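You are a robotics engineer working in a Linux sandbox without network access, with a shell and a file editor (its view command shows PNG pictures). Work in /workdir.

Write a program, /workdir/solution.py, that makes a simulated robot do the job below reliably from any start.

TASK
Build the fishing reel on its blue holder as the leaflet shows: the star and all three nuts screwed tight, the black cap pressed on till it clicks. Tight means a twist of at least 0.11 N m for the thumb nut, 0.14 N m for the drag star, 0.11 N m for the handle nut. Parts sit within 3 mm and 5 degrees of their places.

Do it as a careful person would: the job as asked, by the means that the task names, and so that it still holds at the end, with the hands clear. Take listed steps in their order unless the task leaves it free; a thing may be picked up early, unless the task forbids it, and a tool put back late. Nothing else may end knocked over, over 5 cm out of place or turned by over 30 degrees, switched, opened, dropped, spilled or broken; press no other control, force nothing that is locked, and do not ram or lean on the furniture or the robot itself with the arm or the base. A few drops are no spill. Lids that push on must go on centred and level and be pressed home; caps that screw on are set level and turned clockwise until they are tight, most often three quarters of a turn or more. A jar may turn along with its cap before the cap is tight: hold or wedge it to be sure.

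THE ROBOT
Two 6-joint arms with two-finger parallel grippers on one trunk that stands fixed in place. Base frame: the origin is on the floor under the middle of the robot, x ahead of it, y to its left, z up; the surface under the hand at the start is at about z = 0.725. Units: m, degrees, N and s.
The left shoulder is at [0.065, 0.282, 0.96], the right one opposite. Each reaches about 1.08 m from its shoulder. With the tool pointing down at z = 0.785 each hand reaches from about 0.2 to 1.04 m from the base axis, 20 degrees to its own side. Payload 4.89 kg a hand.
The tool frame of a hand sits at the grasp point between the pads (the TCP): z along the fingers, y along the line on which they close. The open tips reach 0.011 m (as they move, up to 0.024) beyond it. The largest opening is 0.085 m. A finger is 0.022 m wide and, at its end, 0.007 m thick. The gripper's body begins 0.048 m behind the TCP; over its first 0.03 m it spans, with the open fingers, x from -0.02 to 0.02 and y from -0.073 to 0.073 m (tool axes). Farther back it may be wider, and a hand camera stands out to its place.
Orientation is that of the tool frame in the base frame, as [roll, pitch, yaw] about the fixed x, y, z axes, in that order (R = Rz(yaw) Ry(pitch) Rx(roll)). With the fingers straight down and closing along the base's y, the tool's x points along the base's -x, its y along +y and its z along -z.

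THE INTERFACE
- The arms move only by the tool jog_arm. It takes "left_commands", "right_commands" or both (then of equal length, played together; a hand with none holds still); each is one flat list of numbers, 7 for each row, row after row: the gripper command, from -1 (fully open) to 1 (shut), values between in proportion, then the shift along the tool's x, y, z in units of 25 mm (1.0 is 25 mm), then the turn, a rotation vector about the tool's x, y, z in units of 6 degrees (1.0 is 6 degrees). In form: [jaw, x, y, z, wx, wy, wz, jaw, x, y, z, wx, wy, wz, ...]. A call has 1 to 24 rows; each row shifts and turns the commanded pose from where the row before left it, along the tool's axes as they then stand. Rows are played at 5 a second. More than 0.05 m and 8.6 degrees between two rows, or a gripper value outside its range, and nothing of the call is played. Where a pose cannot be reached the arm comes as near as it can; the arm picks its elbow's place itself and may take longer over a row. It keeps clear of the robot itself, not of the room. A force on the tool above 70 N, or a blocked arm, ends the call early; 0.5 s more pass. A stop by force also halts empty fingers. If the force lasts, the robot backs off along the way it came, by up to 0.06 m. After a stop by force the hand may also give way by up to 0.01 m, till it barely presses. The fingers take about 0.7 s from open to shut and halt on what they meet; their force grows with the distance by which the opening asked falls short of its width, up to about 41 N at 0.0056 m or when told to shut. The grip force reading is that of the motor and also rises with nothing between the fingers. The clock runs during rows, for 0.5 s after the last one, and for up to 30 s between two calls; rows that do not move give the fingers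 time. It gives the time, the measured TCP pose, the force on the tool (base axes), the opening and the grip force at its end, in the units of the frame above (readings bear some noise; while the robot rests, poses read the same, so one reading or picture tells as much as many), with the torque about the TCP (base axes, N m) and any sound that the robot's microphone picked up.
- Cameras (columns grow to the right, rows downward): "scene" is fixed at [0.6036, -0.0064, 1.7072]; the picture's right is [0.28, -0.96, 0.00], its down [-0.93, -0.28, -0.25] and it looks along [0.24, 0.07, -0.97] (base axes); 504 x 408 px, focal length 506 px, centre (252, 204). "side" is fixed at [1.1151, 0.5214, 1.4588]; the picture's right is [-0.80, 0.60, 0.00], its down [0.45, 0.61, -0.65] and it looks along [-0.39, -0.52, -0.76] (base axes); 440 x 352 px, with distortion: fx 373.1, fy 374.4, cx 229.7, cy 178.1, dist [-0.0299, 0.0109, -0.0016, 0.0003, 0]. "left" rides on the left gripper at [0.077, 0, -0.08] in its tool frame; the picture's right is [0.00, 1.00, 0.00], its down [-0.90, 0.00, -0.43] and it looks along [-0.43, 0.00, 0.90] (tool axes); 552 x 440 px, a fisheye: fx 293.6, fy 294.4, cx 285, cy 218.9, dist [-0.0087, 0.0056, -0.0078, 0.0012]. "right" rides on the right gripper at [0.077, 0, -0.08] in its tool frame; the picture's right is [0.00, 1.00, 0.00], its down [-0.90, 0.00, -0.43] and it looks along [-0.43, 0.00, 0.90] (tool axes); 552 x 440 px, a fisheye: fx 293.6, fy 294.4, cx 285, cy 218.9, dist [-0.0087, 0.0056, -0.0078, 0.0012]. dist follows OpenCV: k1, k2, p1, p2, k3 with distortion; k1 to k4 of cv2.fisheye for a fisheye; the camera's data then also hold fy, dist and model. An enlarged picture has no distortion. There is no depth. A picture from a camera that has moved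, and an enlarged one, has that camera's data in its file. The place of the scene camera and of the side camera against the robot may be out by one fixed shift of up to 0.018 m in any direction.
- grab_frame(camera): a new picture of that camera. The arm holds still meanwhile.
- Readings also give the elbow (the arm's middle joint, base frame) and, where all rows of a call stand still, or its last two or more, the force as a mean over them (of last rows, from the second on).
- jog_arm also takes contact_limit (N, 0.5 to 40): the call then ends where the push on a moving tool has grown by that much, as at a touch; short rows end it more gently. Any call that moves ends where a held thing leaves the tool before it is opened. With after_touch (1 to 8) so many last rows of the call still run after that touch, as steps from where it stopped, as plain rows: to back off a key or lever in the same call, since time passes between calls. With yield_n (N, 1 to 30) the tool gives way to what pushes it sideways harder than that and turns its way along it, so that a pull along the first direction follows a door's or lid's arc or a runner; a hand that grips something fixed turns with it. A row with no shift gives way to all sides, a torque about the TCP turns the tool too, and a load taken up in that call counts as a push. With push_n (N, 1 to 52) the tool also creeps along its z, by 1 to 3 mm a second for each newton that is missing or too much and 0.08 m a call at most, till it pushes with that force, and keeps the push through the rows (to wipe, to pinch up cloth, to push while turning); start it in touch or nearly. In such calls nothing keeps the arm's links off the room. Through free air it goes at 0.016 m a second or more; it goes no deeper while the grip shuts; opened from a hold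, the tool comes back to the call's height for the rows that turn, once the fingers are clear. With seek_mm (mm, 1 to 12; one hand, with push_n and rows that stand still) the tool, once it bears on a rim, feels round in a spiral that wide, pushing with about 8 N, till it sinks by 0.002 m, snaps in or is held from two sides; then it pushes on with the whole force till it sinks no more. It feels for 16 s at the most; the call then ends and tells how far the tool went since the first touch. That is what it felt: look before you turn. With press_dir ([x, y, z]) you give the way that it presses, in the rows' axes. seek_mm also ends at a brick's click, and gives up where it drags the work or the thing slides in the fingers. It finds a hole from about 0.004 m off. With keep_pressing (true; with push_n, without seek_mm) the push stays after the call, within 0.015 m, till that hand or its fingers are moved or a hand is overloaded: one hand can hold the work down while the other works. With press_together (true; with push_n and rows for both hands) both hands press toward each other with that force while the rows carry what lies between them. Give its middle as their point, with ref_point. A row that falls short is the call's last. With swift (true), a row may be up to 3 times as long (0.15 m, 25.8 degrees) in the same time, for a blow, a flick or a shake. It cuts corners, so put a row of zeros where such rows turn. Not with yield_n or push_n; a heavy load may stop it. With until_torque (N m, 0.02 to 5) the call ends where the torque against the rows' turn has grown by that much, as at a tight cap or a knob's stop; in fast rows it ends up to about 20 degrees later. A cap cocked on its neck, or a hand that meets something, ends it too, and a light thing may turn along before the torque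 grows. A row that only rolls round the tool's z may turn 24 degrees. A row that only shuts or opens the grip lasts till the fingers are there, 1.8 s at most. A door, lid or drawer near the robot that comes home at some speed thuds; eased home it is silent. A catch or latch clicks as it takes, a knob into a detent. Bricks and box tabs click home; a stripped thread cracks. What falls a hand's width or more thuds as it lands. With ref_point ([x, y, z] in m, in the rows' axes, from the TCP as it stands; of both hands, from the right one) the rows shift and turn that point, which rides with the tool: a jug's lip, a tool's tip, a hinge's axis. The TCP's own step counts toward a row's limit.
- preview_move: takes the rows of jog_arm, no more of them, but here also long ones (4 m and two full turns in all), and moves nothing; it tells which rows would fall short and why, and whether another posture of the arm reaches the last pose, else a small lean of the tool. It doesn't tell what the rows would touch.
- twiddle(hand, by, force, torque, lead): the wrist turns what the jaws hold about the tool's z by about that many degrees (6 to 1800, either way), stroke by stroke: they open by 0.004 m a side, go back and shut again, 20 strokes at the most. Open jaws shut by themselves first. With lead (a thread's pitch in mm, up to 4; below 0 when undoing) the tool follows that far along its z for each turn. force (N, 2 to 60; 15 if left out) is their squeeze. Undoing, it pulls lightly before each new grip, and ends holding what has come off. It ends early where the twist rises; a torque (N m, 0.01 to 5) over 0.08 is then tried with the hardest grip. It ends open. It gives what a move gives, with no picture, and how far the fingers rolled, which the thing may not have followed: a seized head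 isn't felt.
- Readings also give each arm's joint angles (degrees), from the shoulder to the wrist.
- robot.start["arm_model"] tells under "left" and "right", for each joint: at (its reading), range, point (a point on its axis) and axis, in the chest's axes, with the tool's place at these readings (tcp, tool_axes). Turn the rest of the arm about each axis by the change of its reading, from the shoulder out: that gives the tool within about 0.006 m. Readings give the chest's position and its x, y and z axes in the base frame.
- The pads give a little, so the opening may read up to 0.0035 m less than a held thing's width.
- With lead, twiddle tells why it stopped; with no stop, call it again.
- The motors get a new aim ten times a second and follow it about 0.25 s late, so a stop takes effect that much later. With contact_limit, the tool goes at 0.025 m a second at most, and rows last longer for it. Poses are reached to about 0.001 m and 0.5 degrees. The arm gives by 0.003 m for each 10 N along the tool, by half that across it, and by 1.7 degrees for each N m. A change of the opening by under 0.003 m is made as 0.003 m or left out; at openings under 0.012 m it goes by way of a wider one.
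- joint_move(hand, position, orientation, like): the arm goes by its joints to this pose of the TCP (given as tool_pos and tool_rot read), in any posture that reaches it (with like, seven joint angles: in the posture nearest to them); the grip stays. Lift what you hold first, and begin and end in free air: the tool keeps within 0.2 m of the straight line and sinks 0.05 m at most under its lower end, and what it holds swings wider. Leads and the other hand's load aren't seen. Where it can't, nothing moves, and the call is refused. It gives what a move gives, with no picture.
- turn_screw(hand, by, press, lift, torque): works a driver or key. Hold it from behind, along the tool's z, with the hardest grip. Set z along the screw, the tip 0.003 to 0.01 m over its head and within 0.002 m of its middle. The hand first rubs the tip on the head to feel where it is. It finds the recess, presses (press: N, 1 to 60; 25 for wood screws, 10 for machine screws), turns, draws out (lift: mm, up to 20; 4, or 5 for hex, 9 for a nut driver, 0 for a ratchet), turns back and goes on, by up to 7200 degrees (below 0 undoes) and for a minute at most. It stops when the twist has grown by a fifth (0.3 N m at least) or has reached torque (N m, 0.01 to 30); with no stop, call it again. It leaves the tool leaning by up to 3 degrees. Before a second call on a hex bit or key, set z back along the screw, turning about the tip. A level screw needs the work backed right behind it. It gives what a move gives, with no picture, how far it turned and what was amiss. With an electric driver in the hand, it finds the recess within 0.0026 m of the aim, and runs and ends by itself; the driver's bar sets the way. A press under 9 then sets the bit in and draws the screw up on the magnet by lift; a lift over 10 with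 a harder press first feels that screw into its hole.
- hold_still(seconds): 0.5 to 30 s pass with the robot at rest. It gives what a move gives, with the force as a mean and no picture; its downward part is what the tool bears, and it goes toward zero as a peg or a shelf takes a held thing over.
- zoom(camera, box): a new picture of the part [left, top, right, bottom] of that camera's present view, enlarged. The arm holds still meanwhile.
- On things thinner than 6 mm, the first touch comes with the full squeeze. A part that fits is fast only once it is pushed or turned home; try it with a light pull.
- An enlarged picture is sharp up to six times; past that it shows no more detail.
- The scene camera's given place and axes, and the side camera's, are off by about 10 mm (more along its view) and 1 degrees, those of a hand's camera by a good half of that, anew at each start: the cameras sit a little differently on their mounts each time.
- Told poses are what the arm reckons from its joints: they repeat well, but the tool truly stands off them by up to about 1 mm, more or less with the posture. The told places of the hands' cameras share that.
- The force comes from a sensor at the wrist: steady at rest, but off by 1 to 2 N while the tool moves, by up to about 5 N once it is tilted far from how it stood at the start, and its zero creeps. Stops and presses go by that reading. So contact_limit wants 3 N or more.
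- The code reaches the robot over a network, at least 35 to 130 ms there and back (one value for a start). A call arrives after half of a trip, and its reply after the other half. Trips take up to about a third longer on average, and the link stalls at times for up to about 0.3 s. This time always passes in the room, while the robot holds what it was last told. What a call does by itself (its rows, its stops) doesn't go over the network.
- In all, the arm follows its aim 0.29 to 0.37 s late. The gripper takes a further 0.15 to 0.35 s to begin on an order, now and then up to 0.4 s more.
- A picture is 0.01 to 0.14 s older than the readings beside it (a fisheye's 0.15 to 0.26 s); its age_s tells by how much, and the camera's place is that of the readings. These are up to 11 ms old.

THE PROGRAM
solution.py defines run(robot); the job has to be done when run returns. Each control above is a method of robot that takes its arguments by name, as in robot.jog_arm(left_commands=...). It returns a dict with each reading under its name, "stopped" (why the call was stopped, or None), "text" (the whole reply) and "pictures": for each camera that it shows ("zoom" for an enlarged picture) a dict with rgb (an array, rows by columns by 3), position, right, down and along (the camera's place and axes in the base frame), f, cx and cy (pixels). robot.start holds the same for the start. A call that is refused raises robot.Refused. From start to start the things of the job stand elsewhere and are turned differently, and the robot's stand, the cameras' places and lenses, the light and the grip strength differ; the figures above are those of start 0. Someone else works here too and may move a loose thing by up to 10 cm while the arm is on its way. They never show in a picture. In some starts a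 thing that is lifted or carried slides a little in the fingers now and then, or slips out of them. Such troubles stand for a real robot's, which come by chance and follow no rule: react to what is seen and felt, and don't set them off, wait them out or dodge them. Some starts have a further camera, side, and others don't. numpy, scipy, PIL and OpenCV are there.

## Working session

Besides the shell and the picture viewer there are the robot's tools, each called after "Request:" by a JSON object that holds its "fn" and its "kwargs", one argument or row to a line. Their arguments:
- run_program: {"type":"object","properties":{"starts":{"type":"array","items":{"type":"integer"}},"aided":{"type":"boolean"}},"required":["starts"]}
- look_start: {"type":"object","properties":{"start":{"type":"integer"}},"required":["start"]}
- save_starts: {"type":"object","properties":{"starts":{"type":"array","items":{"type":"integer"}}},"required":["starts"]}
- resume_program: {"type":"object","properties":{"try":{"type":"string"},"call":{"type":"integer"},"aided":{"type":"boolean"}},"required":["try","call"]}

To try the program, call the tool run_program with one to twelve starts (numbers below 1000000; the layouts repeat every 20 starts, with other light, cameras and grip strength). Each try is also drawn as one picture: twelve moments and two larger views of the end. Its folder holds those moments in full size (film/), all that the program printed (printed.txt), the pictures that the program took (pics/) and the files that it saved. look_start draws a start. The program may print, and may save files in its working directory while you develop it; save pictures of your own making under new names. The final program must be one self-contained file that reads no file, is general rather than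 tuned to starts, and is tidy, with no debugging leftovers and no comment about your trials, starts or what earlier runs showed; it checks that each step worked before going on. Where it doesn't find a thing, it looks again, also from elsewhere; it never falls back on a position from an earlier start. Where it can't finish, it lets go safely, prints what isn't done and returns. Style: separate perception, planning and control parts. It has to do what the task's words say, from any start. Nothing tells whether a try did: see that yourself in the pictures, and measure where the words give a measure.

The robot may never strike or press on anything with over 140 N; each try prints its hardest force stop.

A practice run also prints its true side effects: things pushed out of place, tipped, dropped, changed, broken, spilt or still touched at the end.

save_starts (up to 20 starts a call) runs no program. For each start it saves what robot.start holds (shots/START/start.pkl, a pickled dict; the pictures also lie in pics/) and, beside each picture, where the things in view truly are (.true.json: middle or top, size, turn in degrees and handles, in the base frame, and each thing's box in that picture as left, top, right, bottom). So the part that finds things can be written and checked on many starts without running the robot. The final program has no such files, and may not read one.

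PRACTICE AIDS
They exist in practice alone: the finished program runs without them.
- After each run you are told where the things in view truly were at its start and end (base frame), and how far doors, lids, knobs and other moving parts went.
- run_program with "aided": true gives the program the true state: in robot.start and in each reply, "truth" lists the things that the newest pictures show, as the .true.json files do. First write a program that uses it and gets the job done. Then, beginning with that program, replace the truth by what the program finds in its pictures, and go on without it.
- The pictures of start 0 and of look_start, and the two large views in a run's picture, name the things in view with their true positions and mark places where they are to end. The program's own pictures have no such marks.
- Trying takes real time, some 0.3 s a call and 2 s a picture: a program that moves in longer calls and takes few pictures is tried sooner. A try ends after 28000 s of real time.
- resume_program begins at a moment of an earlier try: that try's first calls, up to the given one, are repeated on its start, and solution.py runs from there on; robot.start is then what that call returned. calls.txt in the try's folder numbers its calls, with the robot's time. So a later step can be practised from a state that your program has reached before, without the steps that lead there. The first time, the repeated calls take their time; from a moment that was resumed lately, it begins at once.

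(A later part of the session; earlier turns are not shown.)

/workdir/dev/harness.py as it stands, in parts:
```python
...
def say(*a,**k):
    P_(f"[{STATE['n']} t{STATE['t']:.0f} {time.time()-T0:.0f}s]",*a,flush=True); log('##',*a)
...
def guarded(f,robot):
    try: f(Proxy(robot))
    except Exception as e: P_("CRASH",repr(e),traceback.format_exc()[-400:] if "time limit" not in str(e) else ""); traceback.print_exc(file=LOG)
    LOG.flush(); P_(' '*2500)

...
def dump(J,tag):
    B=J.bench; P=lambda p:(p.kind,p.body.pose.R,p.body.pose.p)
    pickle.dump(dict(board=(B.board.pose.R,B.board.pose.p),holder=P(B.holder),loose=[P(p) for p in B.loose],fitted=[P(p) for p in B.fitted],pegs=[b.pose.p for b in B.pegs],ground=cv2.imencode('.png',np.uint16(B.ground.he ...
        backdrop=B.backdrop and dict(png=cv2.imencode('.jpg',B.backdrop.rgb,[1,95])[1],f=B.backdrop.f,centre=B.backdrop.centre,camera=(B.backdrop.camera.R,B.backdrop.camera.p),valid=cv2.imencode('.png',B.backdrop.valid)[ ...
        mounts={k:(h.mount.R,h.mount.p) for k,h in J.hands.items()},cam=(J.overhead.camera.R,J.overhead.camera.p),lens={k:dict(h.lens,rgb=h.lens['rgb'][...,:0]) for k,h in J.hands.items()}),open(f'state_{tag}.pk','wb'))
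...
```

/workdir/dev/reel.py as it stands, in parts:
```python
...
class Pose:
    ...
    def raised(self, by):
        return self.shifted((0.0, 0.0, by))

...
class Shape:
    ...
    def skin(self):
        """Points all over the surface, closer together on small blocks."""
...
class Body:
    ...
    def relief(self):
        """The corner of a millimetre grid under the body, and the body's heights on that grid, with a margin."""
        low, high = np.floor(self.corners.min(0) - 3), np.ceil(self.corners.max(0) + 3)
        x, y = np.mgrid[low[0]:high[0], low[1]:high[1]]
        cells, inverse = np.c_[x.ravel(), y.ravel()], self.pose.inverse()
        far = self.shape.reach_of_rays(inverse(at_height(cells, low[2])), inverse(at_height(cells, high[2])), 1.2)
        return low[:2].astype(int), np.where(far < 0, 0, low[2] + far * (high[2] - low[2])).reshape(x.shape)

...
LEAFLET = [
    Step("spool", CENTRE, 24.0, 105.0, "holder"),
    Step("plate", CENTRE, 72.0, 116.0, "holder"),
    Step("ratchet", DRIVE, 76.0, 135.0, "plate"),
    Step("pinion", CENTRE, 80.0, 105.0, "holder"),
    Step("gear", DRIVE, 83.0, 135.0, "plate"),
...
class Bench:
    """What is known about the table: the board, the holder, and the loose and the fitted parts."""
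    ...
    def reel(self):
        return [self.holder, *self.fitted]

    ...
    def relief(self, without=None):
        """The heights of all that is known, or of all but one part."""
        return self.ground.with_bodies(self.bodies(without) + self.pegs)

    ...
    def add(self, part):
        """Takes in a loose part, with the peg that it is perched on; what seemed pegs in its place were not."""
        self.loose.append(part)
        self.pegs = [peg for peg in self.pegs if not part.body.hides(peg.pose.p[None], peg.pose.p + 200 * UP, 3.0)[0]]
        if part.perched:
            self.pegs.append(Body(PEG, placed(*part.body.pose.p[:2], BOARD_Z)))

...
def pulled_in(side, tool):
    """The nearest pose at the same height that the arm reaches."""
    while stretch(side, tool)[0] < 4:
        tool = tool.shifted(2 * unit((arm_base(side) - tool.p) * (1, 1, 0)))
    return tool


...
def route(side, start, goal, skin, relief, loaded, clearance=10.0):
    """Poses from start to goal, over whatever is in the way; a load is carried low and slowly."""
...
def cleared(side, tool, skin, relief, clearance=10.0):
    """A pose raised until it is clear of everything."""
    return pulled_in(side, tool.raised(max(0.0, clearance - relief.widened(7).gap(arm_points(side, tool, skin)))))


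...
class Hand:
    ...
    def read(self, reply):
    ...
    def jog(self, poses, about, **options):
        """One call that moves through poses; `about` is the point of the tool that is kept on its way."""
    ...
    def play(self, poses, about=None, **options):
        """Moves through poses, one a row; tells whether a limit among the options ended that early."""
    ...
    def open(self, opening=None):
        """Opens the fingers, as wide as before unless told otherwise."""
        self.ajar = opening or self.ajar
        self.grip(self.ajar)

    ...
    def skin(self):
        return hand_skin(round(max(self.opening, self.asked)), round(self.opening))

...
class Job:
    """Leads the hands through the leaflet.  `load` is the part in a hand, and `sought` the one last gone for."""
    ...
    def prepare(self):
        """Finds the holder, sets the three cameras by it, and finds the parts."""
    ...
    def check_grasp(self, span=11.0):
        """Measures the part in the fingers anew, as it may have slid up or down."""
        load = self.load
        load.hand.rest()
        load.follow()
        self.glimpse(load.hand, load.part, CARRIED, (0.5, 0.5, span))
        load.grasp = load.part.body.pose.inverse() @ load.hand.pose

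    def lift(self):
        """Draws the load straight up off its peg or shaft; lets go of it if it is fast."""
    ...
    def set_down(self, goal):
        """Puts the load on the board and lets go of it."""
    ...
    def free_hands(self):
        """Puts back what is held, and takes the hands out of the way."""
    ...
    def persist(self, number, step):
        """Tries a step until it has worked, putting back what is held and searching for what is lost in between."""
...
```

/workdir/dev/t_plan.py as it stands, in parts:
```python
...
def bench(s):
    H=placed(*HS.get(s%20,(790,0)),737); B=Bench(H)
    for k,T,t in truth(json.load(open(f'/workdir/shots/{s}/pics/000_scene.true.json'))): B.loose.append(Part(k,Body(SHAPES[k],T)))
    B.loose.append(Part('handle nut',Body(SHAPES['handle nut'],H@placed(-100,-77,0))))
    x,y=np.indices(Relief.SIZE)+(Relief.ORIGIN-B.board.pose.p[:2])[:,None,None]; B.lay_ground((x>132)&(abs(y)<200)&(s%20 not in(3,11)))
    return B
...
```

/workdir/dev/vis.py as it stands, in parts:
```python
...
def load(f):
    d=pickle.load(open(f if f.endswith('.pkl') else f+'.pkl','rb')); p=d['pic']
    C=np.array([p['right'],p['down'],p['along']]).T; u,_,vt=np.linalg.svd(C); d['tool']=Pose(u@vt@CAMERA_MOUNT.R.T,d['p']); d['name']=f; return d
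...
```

```bash
cd /workdir/dev; time python3 t_right2.py "carbon washer,star,gear,pinion,thumb nut,sleeve,cap,ratchet" 64 v | cut -c1-150 | grep -v "^ok.*t0 c[0-2]\.[0-9]\] cpu"
```

```text
FAIL 0 L12 carbon washer at [-40. 115.   1.] t180 foot 96: cpu 1
ok  1 L5 star at [-63. -60.  10.] t15 foot 29: cpu 0
ok  2 L8 gear at [-53. 196.   5.] t180 foot 179: [l w34 0>0 t180 c0.4] cpu 4
ok  3 L10 pinion at [-111.   -2.    6.] t90 foot 146: [l w13 -54>28 t172 c2.2] cpu 4
ok  4 L14 thumb nut at [-67.  65.   7.] t180 foot 177: [l w16 -6>-6 t180 c0.4] cpu 3
ok  5 L3 sleeve at [-122.   69.    8.] t90 foot -112: [l w16 66>-24 t180 c1.8] cpu 3
ok  6 L10 cap at [-51. -94.  12.] t90 foot 73: [r w24 66>-12 t12 c1.9] cpu 5
ok  7 L15 ratchet at [-100.  123.    9.] t27 foot 110: cpu 2
FAIL 8 L3 carbon washer at [-133.  213.    8.] t153 foot 159: [l w30 -7>7 t163 c1.3] cpu 16
ok  9 L1 star at [  18. -125.    5.] t180 foot -1: [r w50 0>0 t180 c0.4] cpu 1
ok  10 L9 gear at [-143.  169.    5.] t180 foot 178: [l w34 0>0 t180 c0.4] cpu 4
ok  11 L16 pinion at [-130.   36.    6.] t90 foot 150: [r w13 -54>28 t172 c2.3] cpu 3
ok  12 L11 thumb nut at [-96.  24.   8.] t90 foot 107: [r w16 55>-26 t170 c3.9] cpu 2
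ok  14 L11 cap at [-53.  42.  22.] t90 foot -90: [l w24 67>-12 t12 c3.1] cpu 5
ok  15 L8 ratchet at [ 4. 72. 13.] t90 foot -56: [l w26 66>-9 t15 c2.7] cpu 4
FAIL 16 L9 carbon washer at [-24. 177.   9.] t145 foot -19: [l w30 17>-1 t163 c0.9] cpu 16
ok  17 L15 star at [ -43. -115.    5.] t180 foot 173: [r w50 0>0 t180 c0.4] cpu 1
ok  18 L10 gear at [-85. 221.  11.] t23 foot -156: cpu 1
ok  19 L14 pinion at [-32.  60.  15.] t90 foot 90: [l w13 66>-24 t180 c2.3] cpu 3
FAIL 20 L3 thumb nut at [58. 48. 12.] t90 foot -90: cpu 0
ok  21 L9 sleeve at [-35.  74.  10.] t180 foot 90: [l w16 0>0 t180 c0.4] cpu 4
ok  22 L4 cap at [   8. -122.   12.] t90 foot 167: [r w24 -12>66 t12 c2.9] cpu 4
ok  23 L19 ratchet at [-21.  71.   9.] t26 foot -93: cpu 2
FAIL 24 L2 carbon washer at [-88. -12.   1.] t180 foot 179: cpu 1
ok  25 L4 star at [-45. -72.   9.] t13 foot 24: cpu 0
ok  26 L6 gear at [61. 87.  5.] t180 foot -175: [l w34 0>0 t180 c0.5] cpu 3
ok  28 L1 thumb nut at [-136. -160.    8.] t90 foot -113: [r w16 -54>26 t170 c2.1] cpu 3
ok  29 L19 sleeve at [-83. -16.   8.] t90 foot 21: [r w16 -54>28 t8 c1.9] cpu 3
ok  30 L5 cap at [  74. -249.   12.] t90 foot -151: [r w24 18>-48 t24 c3.1] cpu 3
ok  31 L18 ratchet at [ 10. 110.   4.] t180 foot -88: [l w26 0>0 t180 c0.4] cpu 5
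ok  32 L11 carbon washer at [-46. 173.   6.] t20 foot 21: cpu 2
ok  33 L7 star at [ -15. -230.    5.] t180 foot -168: [r w50 0>0 t180 c0.5] cpu 1
ok  34 L1 gear at [-99. 136.  17.] t27 foot 134: cpu 1
ok  35 L9 pinion at [-87.  43.   6.] t90 foot 97: [l w13 60>-30 t180 c2.3] cpu 4
ok  36 L5 thumb nut at [-17. 137.   7.] t180 foot -88: [l w16 0>0 t180 c0.2] cpu 4
ok  38 L1 cap at [ -46. -136.   12.] t90 foot -107: [r w24 18>-48 t24 c2.8] cpu 4
ok  39 L9 ratchet at [-48. 228.   4.] t180 foot 87: [l w26 0>0 t180 c0.7] cpu 5
FAIL 40 L6 carbon washer at [-26.  71.   7.] t23 foot -92: [l w30 -41>-1 t17 c2.0] cpu 23
ok  41 L0 star at [-42. -82.   9.] t12 foot 87: cpu 0
ok  42 L6 gear at [-26.  97.  17.] t90 foot -99: [l w34 66>-9 t15 c1.8] cpu 3
ok  43 L4 pinion at [-48. -76.   8.] t180 foot 178: [r w13 0>0 t180 c0.3] cpu 6
ok  44 L3 thumb nut at [-62. -25.  17.] t90 foot -90: [r w16 66>-14 t170 c2.7] cpu 2
ok  46 L5 cap at [  79. -131.   12.] t90 foot 10: [r w24 -48>30 t12 c1.7] cpu 4
ok  47 L7 ratchet at [-15.  60.  13.] t6 foot -91: cpu 2
FAIL 48 L0 carbon washer at [-28. 112.   1.] t180 foot -179: cpu 1
ok  49 L10 star at [-46. -86.   5.] t180 foot -81: [r w50 -6>-6 t180 c0.6] cpu 1
ok  50 L16 gear at [-19. 196.  10.] t162 foot 55: [l w34 0>-3 t165 c0.8] cpu 5
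ok  51 L5 pinion at [82. 49.  6.] t90 foot -123: [l w13 -18>64 t8 c3.7] cpu 3
ok  52 L11 thumb nut at [-46. -47.  18.] t172 foot -136: [r w16 -14>-6 t180 c0.6] cpu 3
ok  53 L5 sleeve at [-45.  52.  18.] t90 foot 8: [r w16 -54>28 t8 c2.1] cpu 3
ok  54 L15 cap at [ 75. -48.  12.] t90 foot -93: [r w24 12>12 t90 c3.5] [r w24 -54>24 t12 c1.6] cpu 7
ok  55 L13 ratchet at [-85. 104.   4.] t180 foot -3: [r w26 0>0 t180 c0.7] cpu 6
ok  56 L4 carbon washer at [-37. 193.   7.] t20 foot -63: cpu 1
ok  57 L15 star at [ -4. -80.  10.] t14 foot 101: cpu 0
ok  58 L3 gear at [-6. 67. 12.] t152 foot 90: [r w34 22>-6 t180 c1.0] cpu 3
ok  59 L17 pinion at [105.  26.   6.] t90 foot -100: [r w15 -12>0 t90 c4.4] [r w13 60>-30 t180 c2.2] cpu 7
ok  60 L13 thumb nut at [19. 61. 17.] t90 foot 137: [r w16 67>-14 t170 c3.8] cpu 1
ok  61 L3 sleeve at [-68. -16.  13.] t90 foot -90: [r w16 61>-30 t180 c3.1] cpu 2
ok  62 L18 cap at [ -14. -132.   12.] t90 foot 52: [r w24 -48>30 t12 c1.8] cpu 5
ok  63 L12 ratchet at [  9. 119.  13.] t90 foot 134: [l w26 -42>33 t165 c1.9] cpu 5
64 57 [11 43  3]
real	2m12.580s
user	4m20.276s
sys	0m1.144s
```

```bash
cd /workdir/dev; python3 - <<'E'
import json
for s,n in ((17,'spool cap'),(19,'thumb nut')):
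    d=json.load(open(f'/workdir/shots/{s}/pics/000_scene.true.json')); d=d['things'] if isinstance(d,dict) else d
    for t in d:
        if t['name']==n or abs(t['centre'][0]-0.69)<0.04 and abs(t['centre'][1]+0.03)<0.06: print(s,{k:t[k] for k in t if k in('name','centre','tilt','foot_top_z','yaw')})
E
ls ../runs | grep -E "start(19|39|59|79|99|119|139|179|17|37|57|137)$"; cat mkdev.py; cat build.sh
```

```text
17 {'name': 'spool cap', 'centre': [0.973, -0.301, 0.737], 'yaw': -94.0, 'tilt': 90, 'foot_top_z': [0.725, 0.749]}
19 {'name': 'thumb nut', 'centre': [0.796, 0.183, 0.743], 'yaw': 1.0, 'tilt': 0, 'foot_top_z': [0.737, 0.75]}
19 {'name': 'thumb nut', 'centre': [0.694, -0.025, 0.743], 'yaw': -178.0, 'tilt': 0, 'foot_top_z': [0.737, 0.75]}
011_start19
012_start19
013_start19
019_start37
020_start57
020_start59
025_start137
026_start179
# solution.py = reel.py + inlined logging harness + an experiment file
import sys,re,os
os.system('sh /workdir/dev/build.sh'); D='/workdir/dev/'
v=open(D+'vis.py').read(); pick=lambda a,b:v[v.index(a):v.index(b)]
h=open(D+'harness.py').read().replace("; sys.path.insert(0,'/workdir/dev')",'').replace('import reel, numpy as np, cv2','').replace('from reel import *\nimport vis\n','').replace('vis.truth(','truth(').replace('vis.draw(','draw(')
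g='''
class _G:
    def __getattr__(s,k): return globals()[k]
    def __setattr__(s,k,v): globals()[k]=v
reel=_G()
'''
e=open(D+sys.argv[1]).read().replace('from harness import *','')
open('/workdir/solution.py','w').write(open(D+'reel.py').read()+g+pick('NAME=','def load')+pick('def truth','def sheet')+h+e)
cd /workdir; cat src/[0-9]*.py > dev/reel.py
```

```bash
cd /workdir/dev; cat > exp11.py <<'E'
from harness import *
import resource
# practice of the recoveries alone: parts are let go on their way, found, set upright, taken again and put back
ORDER=['plate','crank','cover','spool','plate','crank','star','cover','spool','plate','crank']
def ticket():
    with open('/tmp/exp9.ticket','a+') as f:
        fcntl.flock(f,fcntl.LOCK_EX); f.seek(0); n=len(f.read()); f.write('x'); return n
class Done(Exception): pass
def main(robot):
    STATE['limit']=3600; n=ticket(); rs=np.random.RandomState(n+SEED); mode={}; gone=set()
    reel.hemmed_in=lambda *a:False
    J=Job(robot); J.prepare()
    def true(kind):
        return [(np.round(np.array(t['centre'])*1e3).tolist(),t['tilt']) for k,T,t in vis_truth(robot.grab_frame(camera='scene').get('truth')) if k==kind]
    def insert(J,step,goal):
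        hand,part=J.load.hand,J.load.part
        if mode.pop('drop',0):
            J.lift(); relief,skin=J.bench.relief(part),J.load.skin(); hand.aim=hand.pose
            poses=route(hand.side,hand.aim,cleared(hand.side,goal@J.load.grasp,skin,relief,12.),skin,relief,True)
            poses=poses[:max(4,int(len(poses)*rs.uniform(0.45,0.85)))]; poses=[pulled_in(hand.side,p.raised(min(20,8*i))) for i,p in enumerate(poses)]
            hand.play(poses[:-3]); hand.asked=min(85,hand.held+10); hand.jog(poses[-3:],None); hand.aim=poses[-1]
            hand.jog([hand.aim]*2,None); hand.asked=0.0; say('DROP',part.kind,(hand.pose.p-J.bench.board.pose.p).round()); hand.play([hand.aim]*6); say('CAUGHT AGAIN')
        J.lift(); J.check_grasp(); J.set_down(J.load.origin); raise Done
    Job.insert=insert
    _m=Bench.missing; Bench.missing=lambda B:[k for k in _m(B) if k not in gone]
    _fs=Bench.forget_strays
    def fs(B,s): _fs(B,s); say('TRUE',mode['kind'],true(mode['kind']))
    Bench.forget_strays=fs
    for kind in (ORDER[n%4:]+ORDER[:n%4]):
        if kind in gone or time.time()-T0>3000: continue
        step=[s for s in LEAFLET if s.kind==kind][0]; mode.update(drop=1,kind=kind); t=STATE['t']
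        try: J.persist(0,step)
        except Done: say('RESULT ok',kind,round(STATE['t']-t))
        except Trouble as e:
            say('RESULT FAIL',kind,e,true(kind)); gone.add(kind); dump(J,f"{STATE['n']:04d}_fail"); J.free_hands()
    J.free_hands(); say('END rss',resource.getrusage(0).ru_maxrss//1024)
SEED=0; vis_truth=truth
def run(robot): guarded(main,robot)
E
grep -n "twist\|push" reel.py | sed -n 1,40p | grep "step\.\(twist\|push\)" | head -20; rm -f /tmp/exp9.ticket; python3 mkdev.py exp11.py; python3 -c "
import ast;ast.parse(open('/workdir/solution.py').read())"
```

```text
1107:        astray = wrap(pose.yaw - seat.yaw, 1e-3 if step.twist else PERIODS.get(part.kind, 1e-3))
1352:    period = 10.0 if step.twist else PERIODS.get(part.kind, 10.0)
1487:    here, period = bench.relief(part), 10.0 if step.twist else PERIODS.get(part.kind, 10.0)
2098:            if part.kind not in PERIODS or step.twist:
2185:                twist = hand.tighten(seat.p, 0.3 * pace, zero, 1.4 * step.twist)
2187:                tight = (tight + (twist > step.twist)) * snug
2211:            hand.press(step.push)
2224:        if step.twist:
2226:        if step.push:
```

Request:
{"fn": "run_program", "kwargs": {
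  "starts": [201,205,211,218,219,207,214,216,200,212],
  "aided": true
}}

```text
start 201: the program ran to its end; ended at 1263 s after 500 calls; force stops 0; side effects: none; picture: runs/028_start201/film.png
truly, at the start (base frame, m): braid spool middle [0.855, 0.125, 0.765], turned -90.0 degrees; drive plate middle [0.85, 0.241, 0.786], turned -90.0 degrees; pinion middle [0.881, -0.061, 0.744], turned 129.0 degrees; ratchet wheel middle [0.76, 0.18, 0.745], turned -90.0 degrees; main gear middle [0.76, 0.255, 0.747], turned -90.0 degrees; carbon washer middle [0.68, 0.27, 0.746], turned -90.0 degrees; steel washer middle [0.68, 0.146, 0.746], turned -90.0 degrees; carbon washer middle [0.68, 0.208, 0.746], turned -90.0 degrees; steel washer middle [0.68, 0.084, 0.746], turned -90.0 degrees; spacer sleeve middle [0.866, -0.001, 0.747], turned 53.0 degrees; side cover middle [0.848, -0.131, 0.757], turned -90.0 degrees; crank handle middle [0.875, -0.292, 0.751], turned 14.0 degrees; thumb nut middle [0.662, -0.175, 0.743], turned 59.0 degrees; thumb nut middle [0.689, -0.058, 0.743], turned -84.0 degrees; spool cap middle [0.713, -0.205, 0.744], turned -83.0 degrees; drag star middle [0.76, -0.205, 0.746], turned -90.0 degrees
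truly, at the end (base frame, m): braid spool middle [0.855, 0.126, 0.765], turned -91.0 degrees; drive plate middle [0.741, -0.12, 0.776], turned -89.0 degrees; pinion middle [0.881, -0.061, 0.744], turned 129.0 degrees; ratchet wheel middle [0.76, 0.18, 0.745], turned -90.0 degrees; main gear middle [0.76, 0.255, 0.747], turned -90.0 degrees; carbon washer middle [0.68, 0.27, 0.746], turned -90.0 degrees; steel washer middle [0.68, 0.146, 0.746], turned -90.0 degrees; carbon washer middle [0.68, 0.208, 0.746], turned -90.0 degrees; steel washer middle [0.68, 0.084, 0.746], turned -90.0 degrees; spacer sleeve middle [0.866, -0.001, 0.747], turned 53.0 degrees; side cover middle [0.849, -0.131, 0.757], turned -90.0 degrees; crank handle middle [0.795, -0.143, 0.746], turned 89.0 degrees; thumb nut middle [0.662, -0.175, 0.743], turned 59.0 degrees; thumb nut middle [0.689, -0.058, 0.743], turned -84.0 degrees; spool cap middle [0.713, -0.205, 0.744], turned -83.0 degrees; drag star middle [0.76, -0.205, 0.746], turned -90.0 degrees

start 205: the program ran to its end; ended at 1281 s after 567 calls; force stops 0; side effects: none; picture: runs/028_start205/film.png
truly, at the start (base frame, m): braid spool middle [0.855, 0.125, 0.765], turned -90.0 degrees; drive plate middle [0.85, 0.241, 0.786], turned -90.0 degrees; pinion middle [0.863, 0.027, 0.744], turned -55.0 degrees; ratchet wheel middle [0.76, 0.18, 0.745], turned -90.0 degrees; main gear middle [0.76, 0.255, 0.747], turned -90.0 degrees; carbon washer middle [0.68, 0.27, 0.746], turned -90.0 degrees; steel washer middle [0.68, 0.146, 0.746], turned -90.0 degrees; carbon washer middle [0.68, 0.208, 0.746], turned -90.0 degrees; steel washer middle [0.68, 0.084, 0.746], turned -90.0 degrees; spacer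 sleeve middle [0.838, 0.074, 0.747], turned -110.0 degrees; side cover middle [0.862, -0.164, 0.757], turned 154.0 degrees; crank handle middle [0.794, -0.308, 0.751], turned -14.0 degrees; thumb nut middle [0.735, 0.13, 0.743], turned 42.0 degrees; thumb nut middle [0.872, -0.08, 0.743], turned -101.0 degrees; spool cap middle [0.894, -0.252, 0.744], turned 77.0 degrees; drag star middle [0.76, -0.205, 0.746], turned -90.0 degrees
truly, at the end (base frame, m): braid spool middle [0.852, 0.134, 0.765], turned -86.0 degrees; drive plate middle [0.754, 0.055, 0.767], turned -36.0 degrees; pinion middle [0.863, 0.027, 0.744], turned -55.0 degrees; ratchet wheel middle [0.76, 0.18, 0.745], turned -90.0 degrees; main gear middle [0.76, 0.255, 0.747], turned -90.0 degrees; carbon washer middle [0.68, 0.27, 0.746], turned -90.0 degrees; steel washer middle [0.68, 0.146, 0.746], turned -90.0 degrees; carbon washer middle [0.68, 0.208, 0.746], turned -90.0 degrees; steel washer middle [0.68, 0.084, 0.746], turned -90.0 degrees; spacer sleeve middle [0.919, 0.17, 0.735], turned 83.0 degrees; side cover middle [0.781, -0.13, 0.757], turned -64.0 degrees; crank handle middle [0.794, -0.308, 0.751], turned -14.0 degrees; thumb nut middle [0.735, 0.13, 0.743], turned 42.0 degrees; thumb nut middle [0.872, -0.08, 0.743], turned -101.0 degrees; spool cap middle [0.894, -0.252, 0.744], turned 77.0 degrees; drag star middle [0.76, -0.205, 0.746], turned -90.0 degrees

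start 211: the program ran to its end; ended at 1578 s after 997 calls; force stops 0; side effects: none; picture: runs/028_start211/film.png
truly, at the start (base frame, m): braid spool middle [0.844, 0.082, 0.765], turned -90.0 degrees; drive plate middle [0.85, 0.192, 0.786], turned -90.0 degrees; pinion middle [0.923, -0.123, 0.732], turned 10.0 degrees; ratchet wheel middle [0.76, 0.13, 0.745], turned -90.0 degrees; main gear middle [0.76, 0.205, 0.747], turned -90.0 degrees; carbon washer middle [0.68, 0.22, 0.746], turned -90.0 degrees; steel washer middle [0.68, 0.096, 0.746], turned -90.0 degrees; carbon washer middle [0.68, 0.158, 0.746], turned -90.0 degrees; steel washer middle [0.68, 0.034, 0.746], turned -90.0 degrees; spacer sleeve middle [0.808, -0.138, 0.747], turned 95.0 degrees; side cover middle [0.856, -0.242, 0.757], turned 151.0 degrees; crank handle middle [0.801, -0.389, 0.747], turned -100.0 degrees; thumb nut middle [0.678, -0.09, 0.743], turned -90.0 degrees; thumb nut middle [0.684, -0.043, 0.743], turned -23.0 degrees; spool cap middle [0.722, -0.329, 0.744], turned -156.0 degrees; drag star middle [0.76, -0.255, 0.746], turned -90.0 degrees
truly, at the end (base frame, m): braid spool middle [0.82, 0.064, 0.765], turned -108.0 degrees; drive plate middle [0.748, -0.143, 0.783], turned 6.0 degrees; pinion middle [0.923, -0.123, 0.732], turned 10.0 degrees; ratchet wheel middle [0.759, 0.131, 0.745], turned -91.0 degrees; main gear middle [0.76, 0.205, 0.747], turned -90.0 degrees; carbon washer middle [0.68, 0.22, 0.746], turned -90.0 degrees; steel washer middle [0.68, 0.096, 0.746], turned -90.0 degrees; carbon washer middle [0.68, 0.158, 0.746], turned -90.0 degrees; steel washer middle [0.68, 0.034, 0.746], turned -90.0 degrees; spacer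 sleeve middle [0.843, -0.14, 0.747], turned 81.0 degrees; side cover middle [0.69, -0.26, 0.757], turned -30.0 degrees; crank handle middle [0.788, -0.31, 0.751], turned -106.0 degrees; thumb nut middle [0.678, -0.09, 0.743], turned -90.0 degrees; thumb nut middle [0.684, -0.043, 0.743], turned -23.0 degrees; spool cap middle [0.722, -0.329, 0.744], turned -156.0 degrees; drag star middle [0.782, -0.184, 0.742], turned -113.0 degrees

start 218: the program ran to its end; ended at 1261 s after 495 calls; force stops 0; side effects: none; picture: runs/028_start218/film.png
truly, at the start (base frame, m): braid spool middle [0.825, 0.122, 0.765], turned 93.0 degrees; drive plate middle [0.85, 0.241, 0.786], turned -90.0 degrees; pinion middle [0.692, 0.021, 0.744], turned 8.0 degrees; ratchet wheel middle [0.76, 0.18, 0.745], turned -90.0 degrees; main gear middle [0.76, 0.255, 0.747], turned -90.0 degrees; carbon washer middle [0.68, 0.27, 0.746], turned -90.0 degrees; steel washer middle [0.68, 0.146, 0.746], turned -90.0 degrees; carbon washer middle [0.68, 0.208, 0.746], turned -90.0 degrees; steel washer middle [0.68, 0.084, 0.746], turned -90.0 degrees; spacer sleeve middle [0.721, -0.078, 0.747], turned -170.0 degrees; side cover middle [0.848, -0.131, 0.757], turned -90.0 degrees; crank handle middle [0.756, -0.309, 0.751], turned -146.0 degrees; thumb nut middle [0.733, 0.134, 0.743], turned -137.0 degrees; thumb nut middle [0.678, -0.088, 0.743], turned -90.0 degrees; spool cap middle [0.732, -0.151, 0.744], turned -126.0 degrees; drag star middle [0.76, -0.205, 0.746], turned -90.0 degrees
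truly, at the end (base frame, m): braid spool middle [0.825, 0.122, 0.765], turned 93.0 degrees; drive plate middle [0.792, 0.016, 0.781], turned -2.0 degrees; pinion middle [0.692, 0.021, 0.744], turned 8.0 degrees; ratchet wheel middle [0.76, 0.18, 0.745], turned -90.0 degrees; main gear middle [0.76, 0.255, 0.747], turned -90.0 degrees; carbon washer middle [0.68, 0.27, 0.746], turned -90.0 degrees; steel washer middle [0.68, 0.146, 0.746], turned -90.0 degrees; carbon washer middle [0.68, 0.208, 0.746], turned -90.0 degrees; steel washer middle [0.68, 0.084, 0.746], turned -90.0 degrees; spacer sleeve middle [0.721, -0.078, 0.747], turned -170.0 degrees; side cover middle [0.848, -0.132, 0.757], turned -90.0 degrees; crank handle middle [0.756, -0.309, 0.751], turned -146.0 degrees; thumb nut middle [0.733, 0.134, 0.743], turned -137.0 degrees; thumb nut middle [0.678, -0.088, 0.743], turned -90.0 degrees; spool cap middle [0.732, -0.151, 0.744], turned -126.0 degrees; drag star middle [0.76, -0.205, 0.746], turned -90.0 degrees

start 219: the program ran to its end; ended at 1490 s after 891 calls; force stops 0; side effects: none; picture: runs/028_start219/film.png
truly, at the start (base frame, m): braid spool middle [0.855, 0.175, 0.765], turned -90.0 degrees; drive plate middle [0.85, 0.291, 0.786], turned -90.0 degrees; pinion middle [0.876, 0.077, 0.744], turned 170.0 degrees; ratchet wheel middle [0.76, 0.23, 0.745], turned -90.0 degrees; main gear middle [0.76, 0.305, 0.747], turned -90.0 degrees; carbon washer middle [0.68, 0.32, 0.746], turned -90.0 degrees; steel washer middle [0.68, 0.196, 0.746], turned -90.0 degrees; carbon washer middle [0.68, 0.258, 0.746], turned -90.0 degrees; steel washer middle [0.68, 0.134, 0.746], turned -90.0 degrees; spacer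 sleeve middle [0.752, -0.037, 0.747], turned 166.0 degrees; side cover middle [0.869, -0.076, 0.757], turned 150.0 degrees; crank handle middle [0.775, -0.253, 0.751], turned 33.0 degrees; thumb nut middle [0.796, 0.183, 0.743], turned 1.0 degrees; thumb nut middle [0.694, -0.025, 0.743], turned -178.0 degrees; spool cap middle [0.889, -0.262, 0.744], turned -55.0 degrees; drag star middle [0.76, -0.155, 0.746], turned -90.0 degrees
truly, at the end (base frame, m): braid spool middle [0.845, 0.143, 0.765], turned -89.0 degrees; drive plate middle [0.825, -0.076, 0.776], turned 127.0 degrees; pinion middle [0.876, 0.077, 0.744], turned 170.0 degrees; ratchet wheel middle [0.76, 0.23, 0.745], turned -90.0 degrees; main gear middle [0.76, 0.305, 0.747], turned -90.0 degrees; carbon washer middle [0.68, 0.32, 0.746], turned -90.0 degrees; steel washer middle [0.679, 0.196, 0.746], turned -89.0 degrees; carbon washer middle [0.68, 0.258, 0.746], turned -90.0 degrees; steel washer middle [0.68, 0.134, 0.746], turned -90.0 degrees; spacer sleeve middle [0.752, -0.037, 0.747], turned 166.0 degrees; side cover middle [0.75, -0.044, 0.761], turned -154.0 degrees; crank handle middle [0.831, 0.239, 0.756], turned 93.0 degrees; thumb nut middle [0.796, 0.183, 0.743], turned 1.0 degrees; thumb nut middle [0.694, -0.025, 0.743], turned -178.0 degrees; spool cap middle [0.889, -0.262, 0.744], turned -55.0 degrees; drag star middle [0.772, -0.104, 0.743], turned -72.0 degrees

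start 207: the program ran to its end; ended at 1541 s after 784 calls; force stops 0; side effects: none; picture: runs/028_start207/film.png
truly, at the start (base frame, m): braid spool middle [0.955, 0.025, 0.765], turned -90.0 degrees; drive plate middle [0.95, 0.141, 0.786], turned -90.0 degrees; pinion middle [0.774, -0.196, 0.744], turned -88.0 degrees; ratchet wheel middle [0.86, 0.08, 0.745], turned -90.0 degrees; main gear middle [0.86, 0.155, 0.747], turned -90.0 degrees; carbon washer middle [0.78, 0.17, 0.746], turned -90.0 degrees; steel washer middle [0.78, 0.046, 0.746], turned -90.0 degrees; carbon washer middle [0.78, 0.108, 0.746], turned -90.0 degrees; steel washer middle [0.78, -0.016, 0.746], turned -90.0 degrees; spacer sleeve middle [0.972, -0.061, 0.747], turned -5.0 degrees; side cover middle [0.948, -0.231, 0.757], turned -90.0 degrees; crank handle middle [0.906, -0.408, 0.751], turned 149.0 degrees; thumb nut middle [0.778, -0.233, 0.743], turned 55.0 degrees; thumb nut middle [0.806, -0.172, 0.743], turned -52.0 degrees; spool cap middle [0.866, -0.198, 0.744], turned -56.0 degrees; drag star middle [0.86, -0.305, 0.746], turned -90.0 degrees
truly, at the end (base frame, m): braid spool middle [0.952, -0.003, 0.765], turned -85.0 degrees; drive plate middle [0.807, -0.004, 0.785], turned 105.0 degrees; pinion middle [0.774, -0.196, 0.744], turned -88.0 degrees; ratchet wheel middle [0.86, 0.08, 0.745], turned -90.0 degrees; main gear middle [0.86, 0.155, 0.747], turned -90.0 degrees; carbon washer middle [0.78, 0.17, 0.746], turned -90.0 degrees; steel washer middle [0.78, 0.046, 0.746], turned -90.0 degrees; carbon washer middle [0.78, 0.108, 0.746], turned -90.0 degrees; steel washer middle [0.78, -0.016, 0.746], turned -63.0 degrees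; spacer sleeve middle [0.972, -0.061, 0.747], turned -5.0 degrees; side cover middle [0.943, -0.205, 0.757], turned -114.0 degrees; crank handle middle [0.898, -0.291, 0.751], turned 126.0 degrees; thumb nut middle [0.778, -0.233, 0.743], turned 55.0 degrees; thumb nut middle [0.806, -0.172, 0.743], turned -52.0 degrees; spool cap middle [0.866, -0.198, 0.744], turned -56.0 degrees; drag star middle [0.86, -0.305, 0.746], turned -90.0 degrees

start 214: the program ran to its end; ended at 1340 s after 832 calls; force stops 0; side effects: none; picture: runs/028_start214/film.png
truly, at the start (base frame, m): braid spool middle [0.955, 0.175, 0.765], turned -90.0 degrees; drive plate middle [0.95, 0.291, 0.786], turned -90.0 degrees; pinion middle [0.891, 0.163, 0.744], turned 44.0 degrees; ratchet wheel middle [0.86, 0.23, 0.745], turned -90.0 degrees; main gear middle [0.86, 0.305, 0.747], turned -90.0 degrees; carbon washer middle [0.78, 0.32, 0.746], turned -90.0 degrees; steel washer middle [0.78, 0.196, 0.746], turned -90.0 degrees; carbon washer middle [0.78, 0.258, 0.746], turned -90.0 degrees; steel washer middle [0.78, 0.134, 0.746], turned -90.0 degrees; spacer sleeve middle [0.803, 0.045, 0.747], turned 137.0 degrees; side cover middle [0.948, -0.081, 0.757], turned -90.0 degrees; crank handle middle [1.003, -0.225, 0.751], turned -169.0 degrees; thumb nut middle [0.839, 0.132, 0.743], turned 179.0 degrees; thumb nut middle [0.81, -0.044, 0.743], turned -63.0 degrees; spool cap middle [0.838, -0.209, 0.744], turned 126.0 degrees; drag star middle [0.86, -0.155, 0.746], turned -90.0 degrees
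truly, at the end (base frame, m): braid spool middle [0.95, 0.142, 0.765], turned -49.0 degrees; drive plate middle [0.956, 0.25, 0.784], turned -101.0 degrees; pinion middle [0.891, 0.163, 0.744], turned 44.0 degrees; ratchet wheel middle [0.86, 0.23, 0.745], turned -90.0 degrees; main gear middle [0.86, 0.305, 0.747], turned -90.0 degrees; carbon washer middle [0.78, 0.32, 0.746], turned -90.0 degrees; steel washer middle [0.78, 0.196, 0.746], turned -90.0 degrees; carbon washer middle [0.78, 0.258, 0.746], turned -90.0 degrees; steel washer middle [0.78, 0.134, 0.746], turned -90.0 degrees; spacer sleeve middle [0.803, 0.045, 0.747], turned 137.0 degrees; side cover middle [0.791, -0.16, 0.757], turned -173.0 degrees; crank handle middle [0.805, -0.068, 0.746], turned 94.0 degrees; thumb nut middle [0.839, 0.132, 0.743], turned 179.0 degrees; thumb nut middle [0.81, -0.052, 0.743], turned -59.0 degrees; spool cap middle [0.838, -0.209, 0.744], turned 126.0 degrees; drag star middle [0.885, -0.05, 0.742], turned -54.0 degrees

start 216: the program ran to its end; ended at 1518 s after 691 calls; force stops 0; side effects: none; picture: runs/028_start216/film.png
truly, at the start (base frame, m): braid spool middle [0.931, 0.05, 0.765], turned -4.0 degrees; drive plate middle [0.95, 0.191, 0.786], turned -90.0 degrees; pinion middle [0.806, -0.005, 0.744], turned 7.0 degrees; ratchet wheel middle [0.86, 0.13, 0.745], turned -90.0 degrees; main gear middle [0.86, 0.205, 0.747], turned -90.0 degrees; carbon washer middle [0.78, 0.22, 0.746], turned -90.0 degrees; steel washer middle [0.78, 0.096, 0.746], turned -90.0 degrees; carbon washer middle [0.78, 0.158, 0.746], turned -90.0 degrees; steel washer middle [0.78, 0.034, 0.746], turned -90.0 degrees; spacer sleeve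 middle [0.85, -0.134, 0.747], turned -34.0 degrees; side cover middle [0.973, -0.188, 0.757], turned -58.0 degrees; crank handle middle [0.95, -0.33, 0.751], turned -112.0 degrees; thumb nut middle [0.806, -0.078, 0.743], turned 154.0 degrees; thumb nut middle [0.855, 0.062, 0.743], turned 38.0 degrees; spool cap middle [0.866, -0.341, 0.744], turned 37.0 degrees; drag star middle [0.86, -0.255, 0.746], turned -90.0 degrees
truly, at the end (base frame, m): braid spool middle [0.962, 0.125, 0.765], turned -4.0 degrees; drive plate middle [0.793, 0.005, 0.754], turned -125.0 degrees; pinion middle [0.806, -0.005, 0.744], turned 7.0 degrees; ratchet wheel middle [0.86, 0.13, 0.745], turned -90.0 degrees; main gear middle [0.86, 0.205, 0.747], turned -90.0 degrees; carbon washer middle [0.78, 0.22, 0.746], turned -90.0 degrees; steel washer middle [0.78, 0.096, 0.746], turned -90.0 degrees; carbon washer middle [0.78, 0.158, 0.746], turned -90.0 degrees; steel washer middle [0.78, 0.033, 0.746], turned -90.0 degrees; spacer sleeve middle [0.85, -0.134, 0.747], turned -34.0 degrees; side cover middle [0.943, -0.13, 0.763], turned -70.0 degrees; crank handle middle [0.95, -0.331, 0.751], turned -113.0 degrees; thumb nut middle [0.806, -0.078, 0.743], turned 154.0 degrees; thumb nut middle [0.848, 0.092, 0.743], turned 73.0 degrees; spool cap middle [0.866, -0.341, 0.744], turned 37.0 degrees; drag star middle [0.86, -0.255, 0.746], turned -90.0 degrees

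start 200: the program ran to its end; ended at 1472 s after 462 calls; force stops 0; side effects: none; picture: runs/028_start200/film.png
truly, at the start (base frame, m): braid spool middle [0.894, 0.156, 0.765], turned -5.0 degrees; drive plate middle [0.9, 0.291, 0.786], turned -90.0 degrees; pinion middle [0.765, 0.06, 0.744], turned 80.0 degrees; ratchet wheel middle [0.81, 0.23, 0.745], turned -90.0 degrees; main gear middle [0.81, 0.305, 0.747], turned -90.0 degrees; carbon washer middle [0.73, 0.32, 0.746], turned -90.0 degrees; steel washer middle [0.73, 0.196, 0.746], turned -90.0 degrees; carbon washer middle [0.73, 0.258, 0.746], turned -90.0 degrees; steel washer middle [0.73, 0.134, 0.746], turned -90.0 degrees; spacer sleeve middle [0.77, 0.186, 0.747], turned -81.0 degrees; side cover middle [0.926, -0.067, 0.757], turned 107.0 degrees; crank handle middle [0.884, -0.246, 0.751], turned 152.0 degrees; thumb nut middle [0.79, -0.023, 0.743], turned 28.0 degrees; thumb nut middle [0.839, 0.14, 0.743], turned 156.0 degrees; spool cap middle [0.78, -0.212, 0.744], turned 10.0 degrees; drag star middle [0.81, -0.155, 0.746], turned -90.0 degrees
truly, at the end (base frame, m): braid spool middle [0.894, 0.156, 0.765], turned -5.0 degrees; drive plate middle [0.9, 0.291, 0.786], turned -90.0 degrees; pinion middle [0.765, 0.06, 0.744], turned 80.0 degrees; ratchet wheel middle [0.81, 0.23, 0.745], turned -90.0 degrees; main gear middle [0.81, 0.305, 0.747], turned -90.0 degrees; carbon washer middle [0.73, 0.32, 0.746], turned -90.0 degrees; steel washer middle [0.73, 0.196, 0.746], turned -90.0 degrees; carbon washer middle [0.73, 0.258, 0.746], turned -90.0 degrees; steel washer middle [0.73, 0.134, 0.746], turned -90.0 degrees; spacer sleeve middle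 [0.77, 0.186, 0.747], turned -81.0 degrees; side cover middle [0.926, -0.067, 0.757], turned 107.0 degrees; crank handle middle [0.881, -0.186, 0.746], turned -164.0 degrees; thumb nut middle [0.79, -0.023, 0.743], turned 28.0 degrees; thumb nut middle [0.839, 0.14, 0.743], turned 156.0 degrees; spool cap middle [0.78, -0.212, 0.744], turned 11.0 degrees; drag star middle [0.81, -0.155, 0.746], turned -90.0 degrees

start 212: the program ran to its end; ended at 1541 s after 783 calls; force stops 0; side effects: none; picture: runs/028_start212/film.png
truly, at the start (base frame, m): braid spool middle [0.855, 0.125, 0.765], turned -90.0 degrees; drive plate middle [0.85, 0.241, 0.786], turned -90.0 degrees; pinion middle [0.867, 0.039, 0.744], turned -162.0 degrees; ratchet wheel middle [0.76, 0.18, 0.745], turned -90.0 degrees; main gear middle [0.76, 0.255, 0.747], turned -90.0 degrees; carbon washer middle [0.68, 0.27, 0.746], turned -90.0 degrees; steel washer middle [0.68, 0.146, 0.746], turned -90.0 degrees; carbon washer middle [0.68, 0.208, 0.746], turned -90.0 degrees; steel washer middle [0.68, 0.084, 0.746], turned -90.0 degrees; spacer sleeve middle [0.701, -0.075, 0.747], turned 69.0 degrees; side cover middle [0.738, -0.306, 0.757], turned 124.0 degrees; crank handle middle [0.853, -0.186, 0.751], turned -106.0 degrees; thumb nut middle [0.663, -0.012, 0.743], turned -147.0 degrees; thumb nut middle [0.871, -0.013, 0.743], turned -116.0 degrees; spool cap middle [0.796, -0.145, 0.744], turned -173.0 degrees; drag star middle [0.76, -0.205, 0.746], turned -90.0 degrees
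truly, at the end (base frame, m): braid spool middle [0.856, 0.121, 0.765], turned -85.0 degrees; drive plate middle [0.741, 0.186, 0.748], turned 175.0 degrees; pinion middle [0.867, 0.039, 0.744], turned -162.0 degrees; ratchet wheel middle [0.76, 0.18, 0.745], turned -90.0 degrees; main gear middle [0.76, 0.255, 0.747], turned -90.0 degrees; carbon washer middle [0.68, 0.27, 0.746], turned -90.0 degrees; steel washer middle [0.68, 0.146, 0.746], turned -90.0 degrees; carbon washer middle [0.68, 0.208, 0.746], turned -90.0 degrees; steel washer middle [0.68, 0.084, 0.746], turned -90.0 degrees; spacer sleeve middle [0.701, -0.075, 0.747], turned 69.0 degrees; side cover middle [0.768, -0.11, 0.757], turned -144.0 degrees; crank handle middle [0.836, -0.143, 0.751], turned -103.0 degrees; thumb nut middle [0.663, -0.012, 0.743], turned -147.0 degrees; thumb nut middle [0.871, -0.013, 0.743], turned -116.0 degrees; spool cap middle [0.81, -0.17, 0.744], turned -169.0 degrees; drag star middle [0.76, -0.205, 0.746], turned -90.0 degrees
```

```bash
cd /workdir/runs; for d in 028_start*; do echo "== $d"; grep -h "RESULT\|CAUGHT\|CRASH\|END" $d/printed.txt | cut -c1-200; done
```

```text
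== 028_start200
CRASH RuntimeError('time limit') 
== 028_start201
[182 t316 568s] RESULT ok plate 242
[496 t1231 3199s] RESULT FAIL crank no crank is in sight [([795.0, -143.0, 746.0], 90)]
[500 t1263 3204s] END rss 322
== 028_start205
[139 t216 342s] RESULT ok cover 142
[202 t304 450s] RESULT ok spool 89
[562 t1249 3176s] RESULT FAIL plate the plate cannot be taken as it lies [([754.0, 55.0, 767.0], 103)]
[566 t1281 3182s] END rss 333
== 028_start207
[143 t213 374s] RESULT ok crank 140
[228 t338 631s] RESULT ok cover 125
[313 t449 800s] RESULT ok spool 112
[780 t1513 3347s] RESULT FAIL plate the plate cannot be taken as it lies [([807.0, -4.0, 785.0], 14)]
[784 t1540 3353s] END rss 334
== 028_start211
[151 t207 286s] RESULT ok spool 133
[270 t413 690s] RESULT ok plate 206
[393 t622 1137s] RESULT ok crank 210
[483 t734 1315s] RESULT ok star 112
[609 t955 1922s] RESULT ok cover 221
[770 t1196 2346s] RESULT ok spool 241
[866 t1349 2665s] RESULT ok plate 153
[993 t1572 3136s] RESULT ok crank 223
[997 t1578 3141s] END rss 376
== 028_start212
[142 t224 362s] RESULT ok crank 146
[233 t386 656s] RESULT ok cover 162
[320 t516 854s] RESULT ok spool 130
[779 t1520 3151s] RESULT FAIL plate the plate cannot be taken as it lies [([741.0, 186.0, 748.0], 129)]
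[783 t1541 3158s] END rss 337
== 028_start214
[143 t193 269s] RESULT ok spool 120
[222 t308 455s] RESULT ok plate 115
[455 t701 1778s] RESULT FAIL crank the crank cannot be taken as it lies [([930.0, -88.0, 767.0], 151)]
[545 t851 1950s] RESULT ok star 113
[743 t1224 2843s] RESULT ok cover 373
[828 t1333 3034s] RESULT ok spool 109
[832 t1340 3040s] END rss 331
== 028_start216
[480 t1115 2540s] RESULT FAIL plate the plate cannot be taken as it lies [([793.0, 5.0, 754.0], 120)]
[582 t1317 2953s] RESULT ok crank 183
[687 t1510 3296s] RESULT ok cover 194
[691 t1518 3303s] END rss 306
== 028_start218
[494 t1228 3333s] RESULT FAIL plate the plate cannot be taken as it lies [([792.0, 16.0, 781.0], 92)]
[495 t1261 3337s] END rss 310
== 028_start219
[212 t373 718s] RESULT ok cover 301
[300 t489 905s] RESULT ok spool 116
[422 t708 1386s] RESULT ok plate 219
[572 t980 2025s] RESULT ok crank 271
[659 t1083 2189s] RESULT ok star 103
[772 t1296 2661s] RESULT ok cover 212
[887 t1483 3003s] RESULT ok spool 188
[891 t1490 3009s] END rss 388
```

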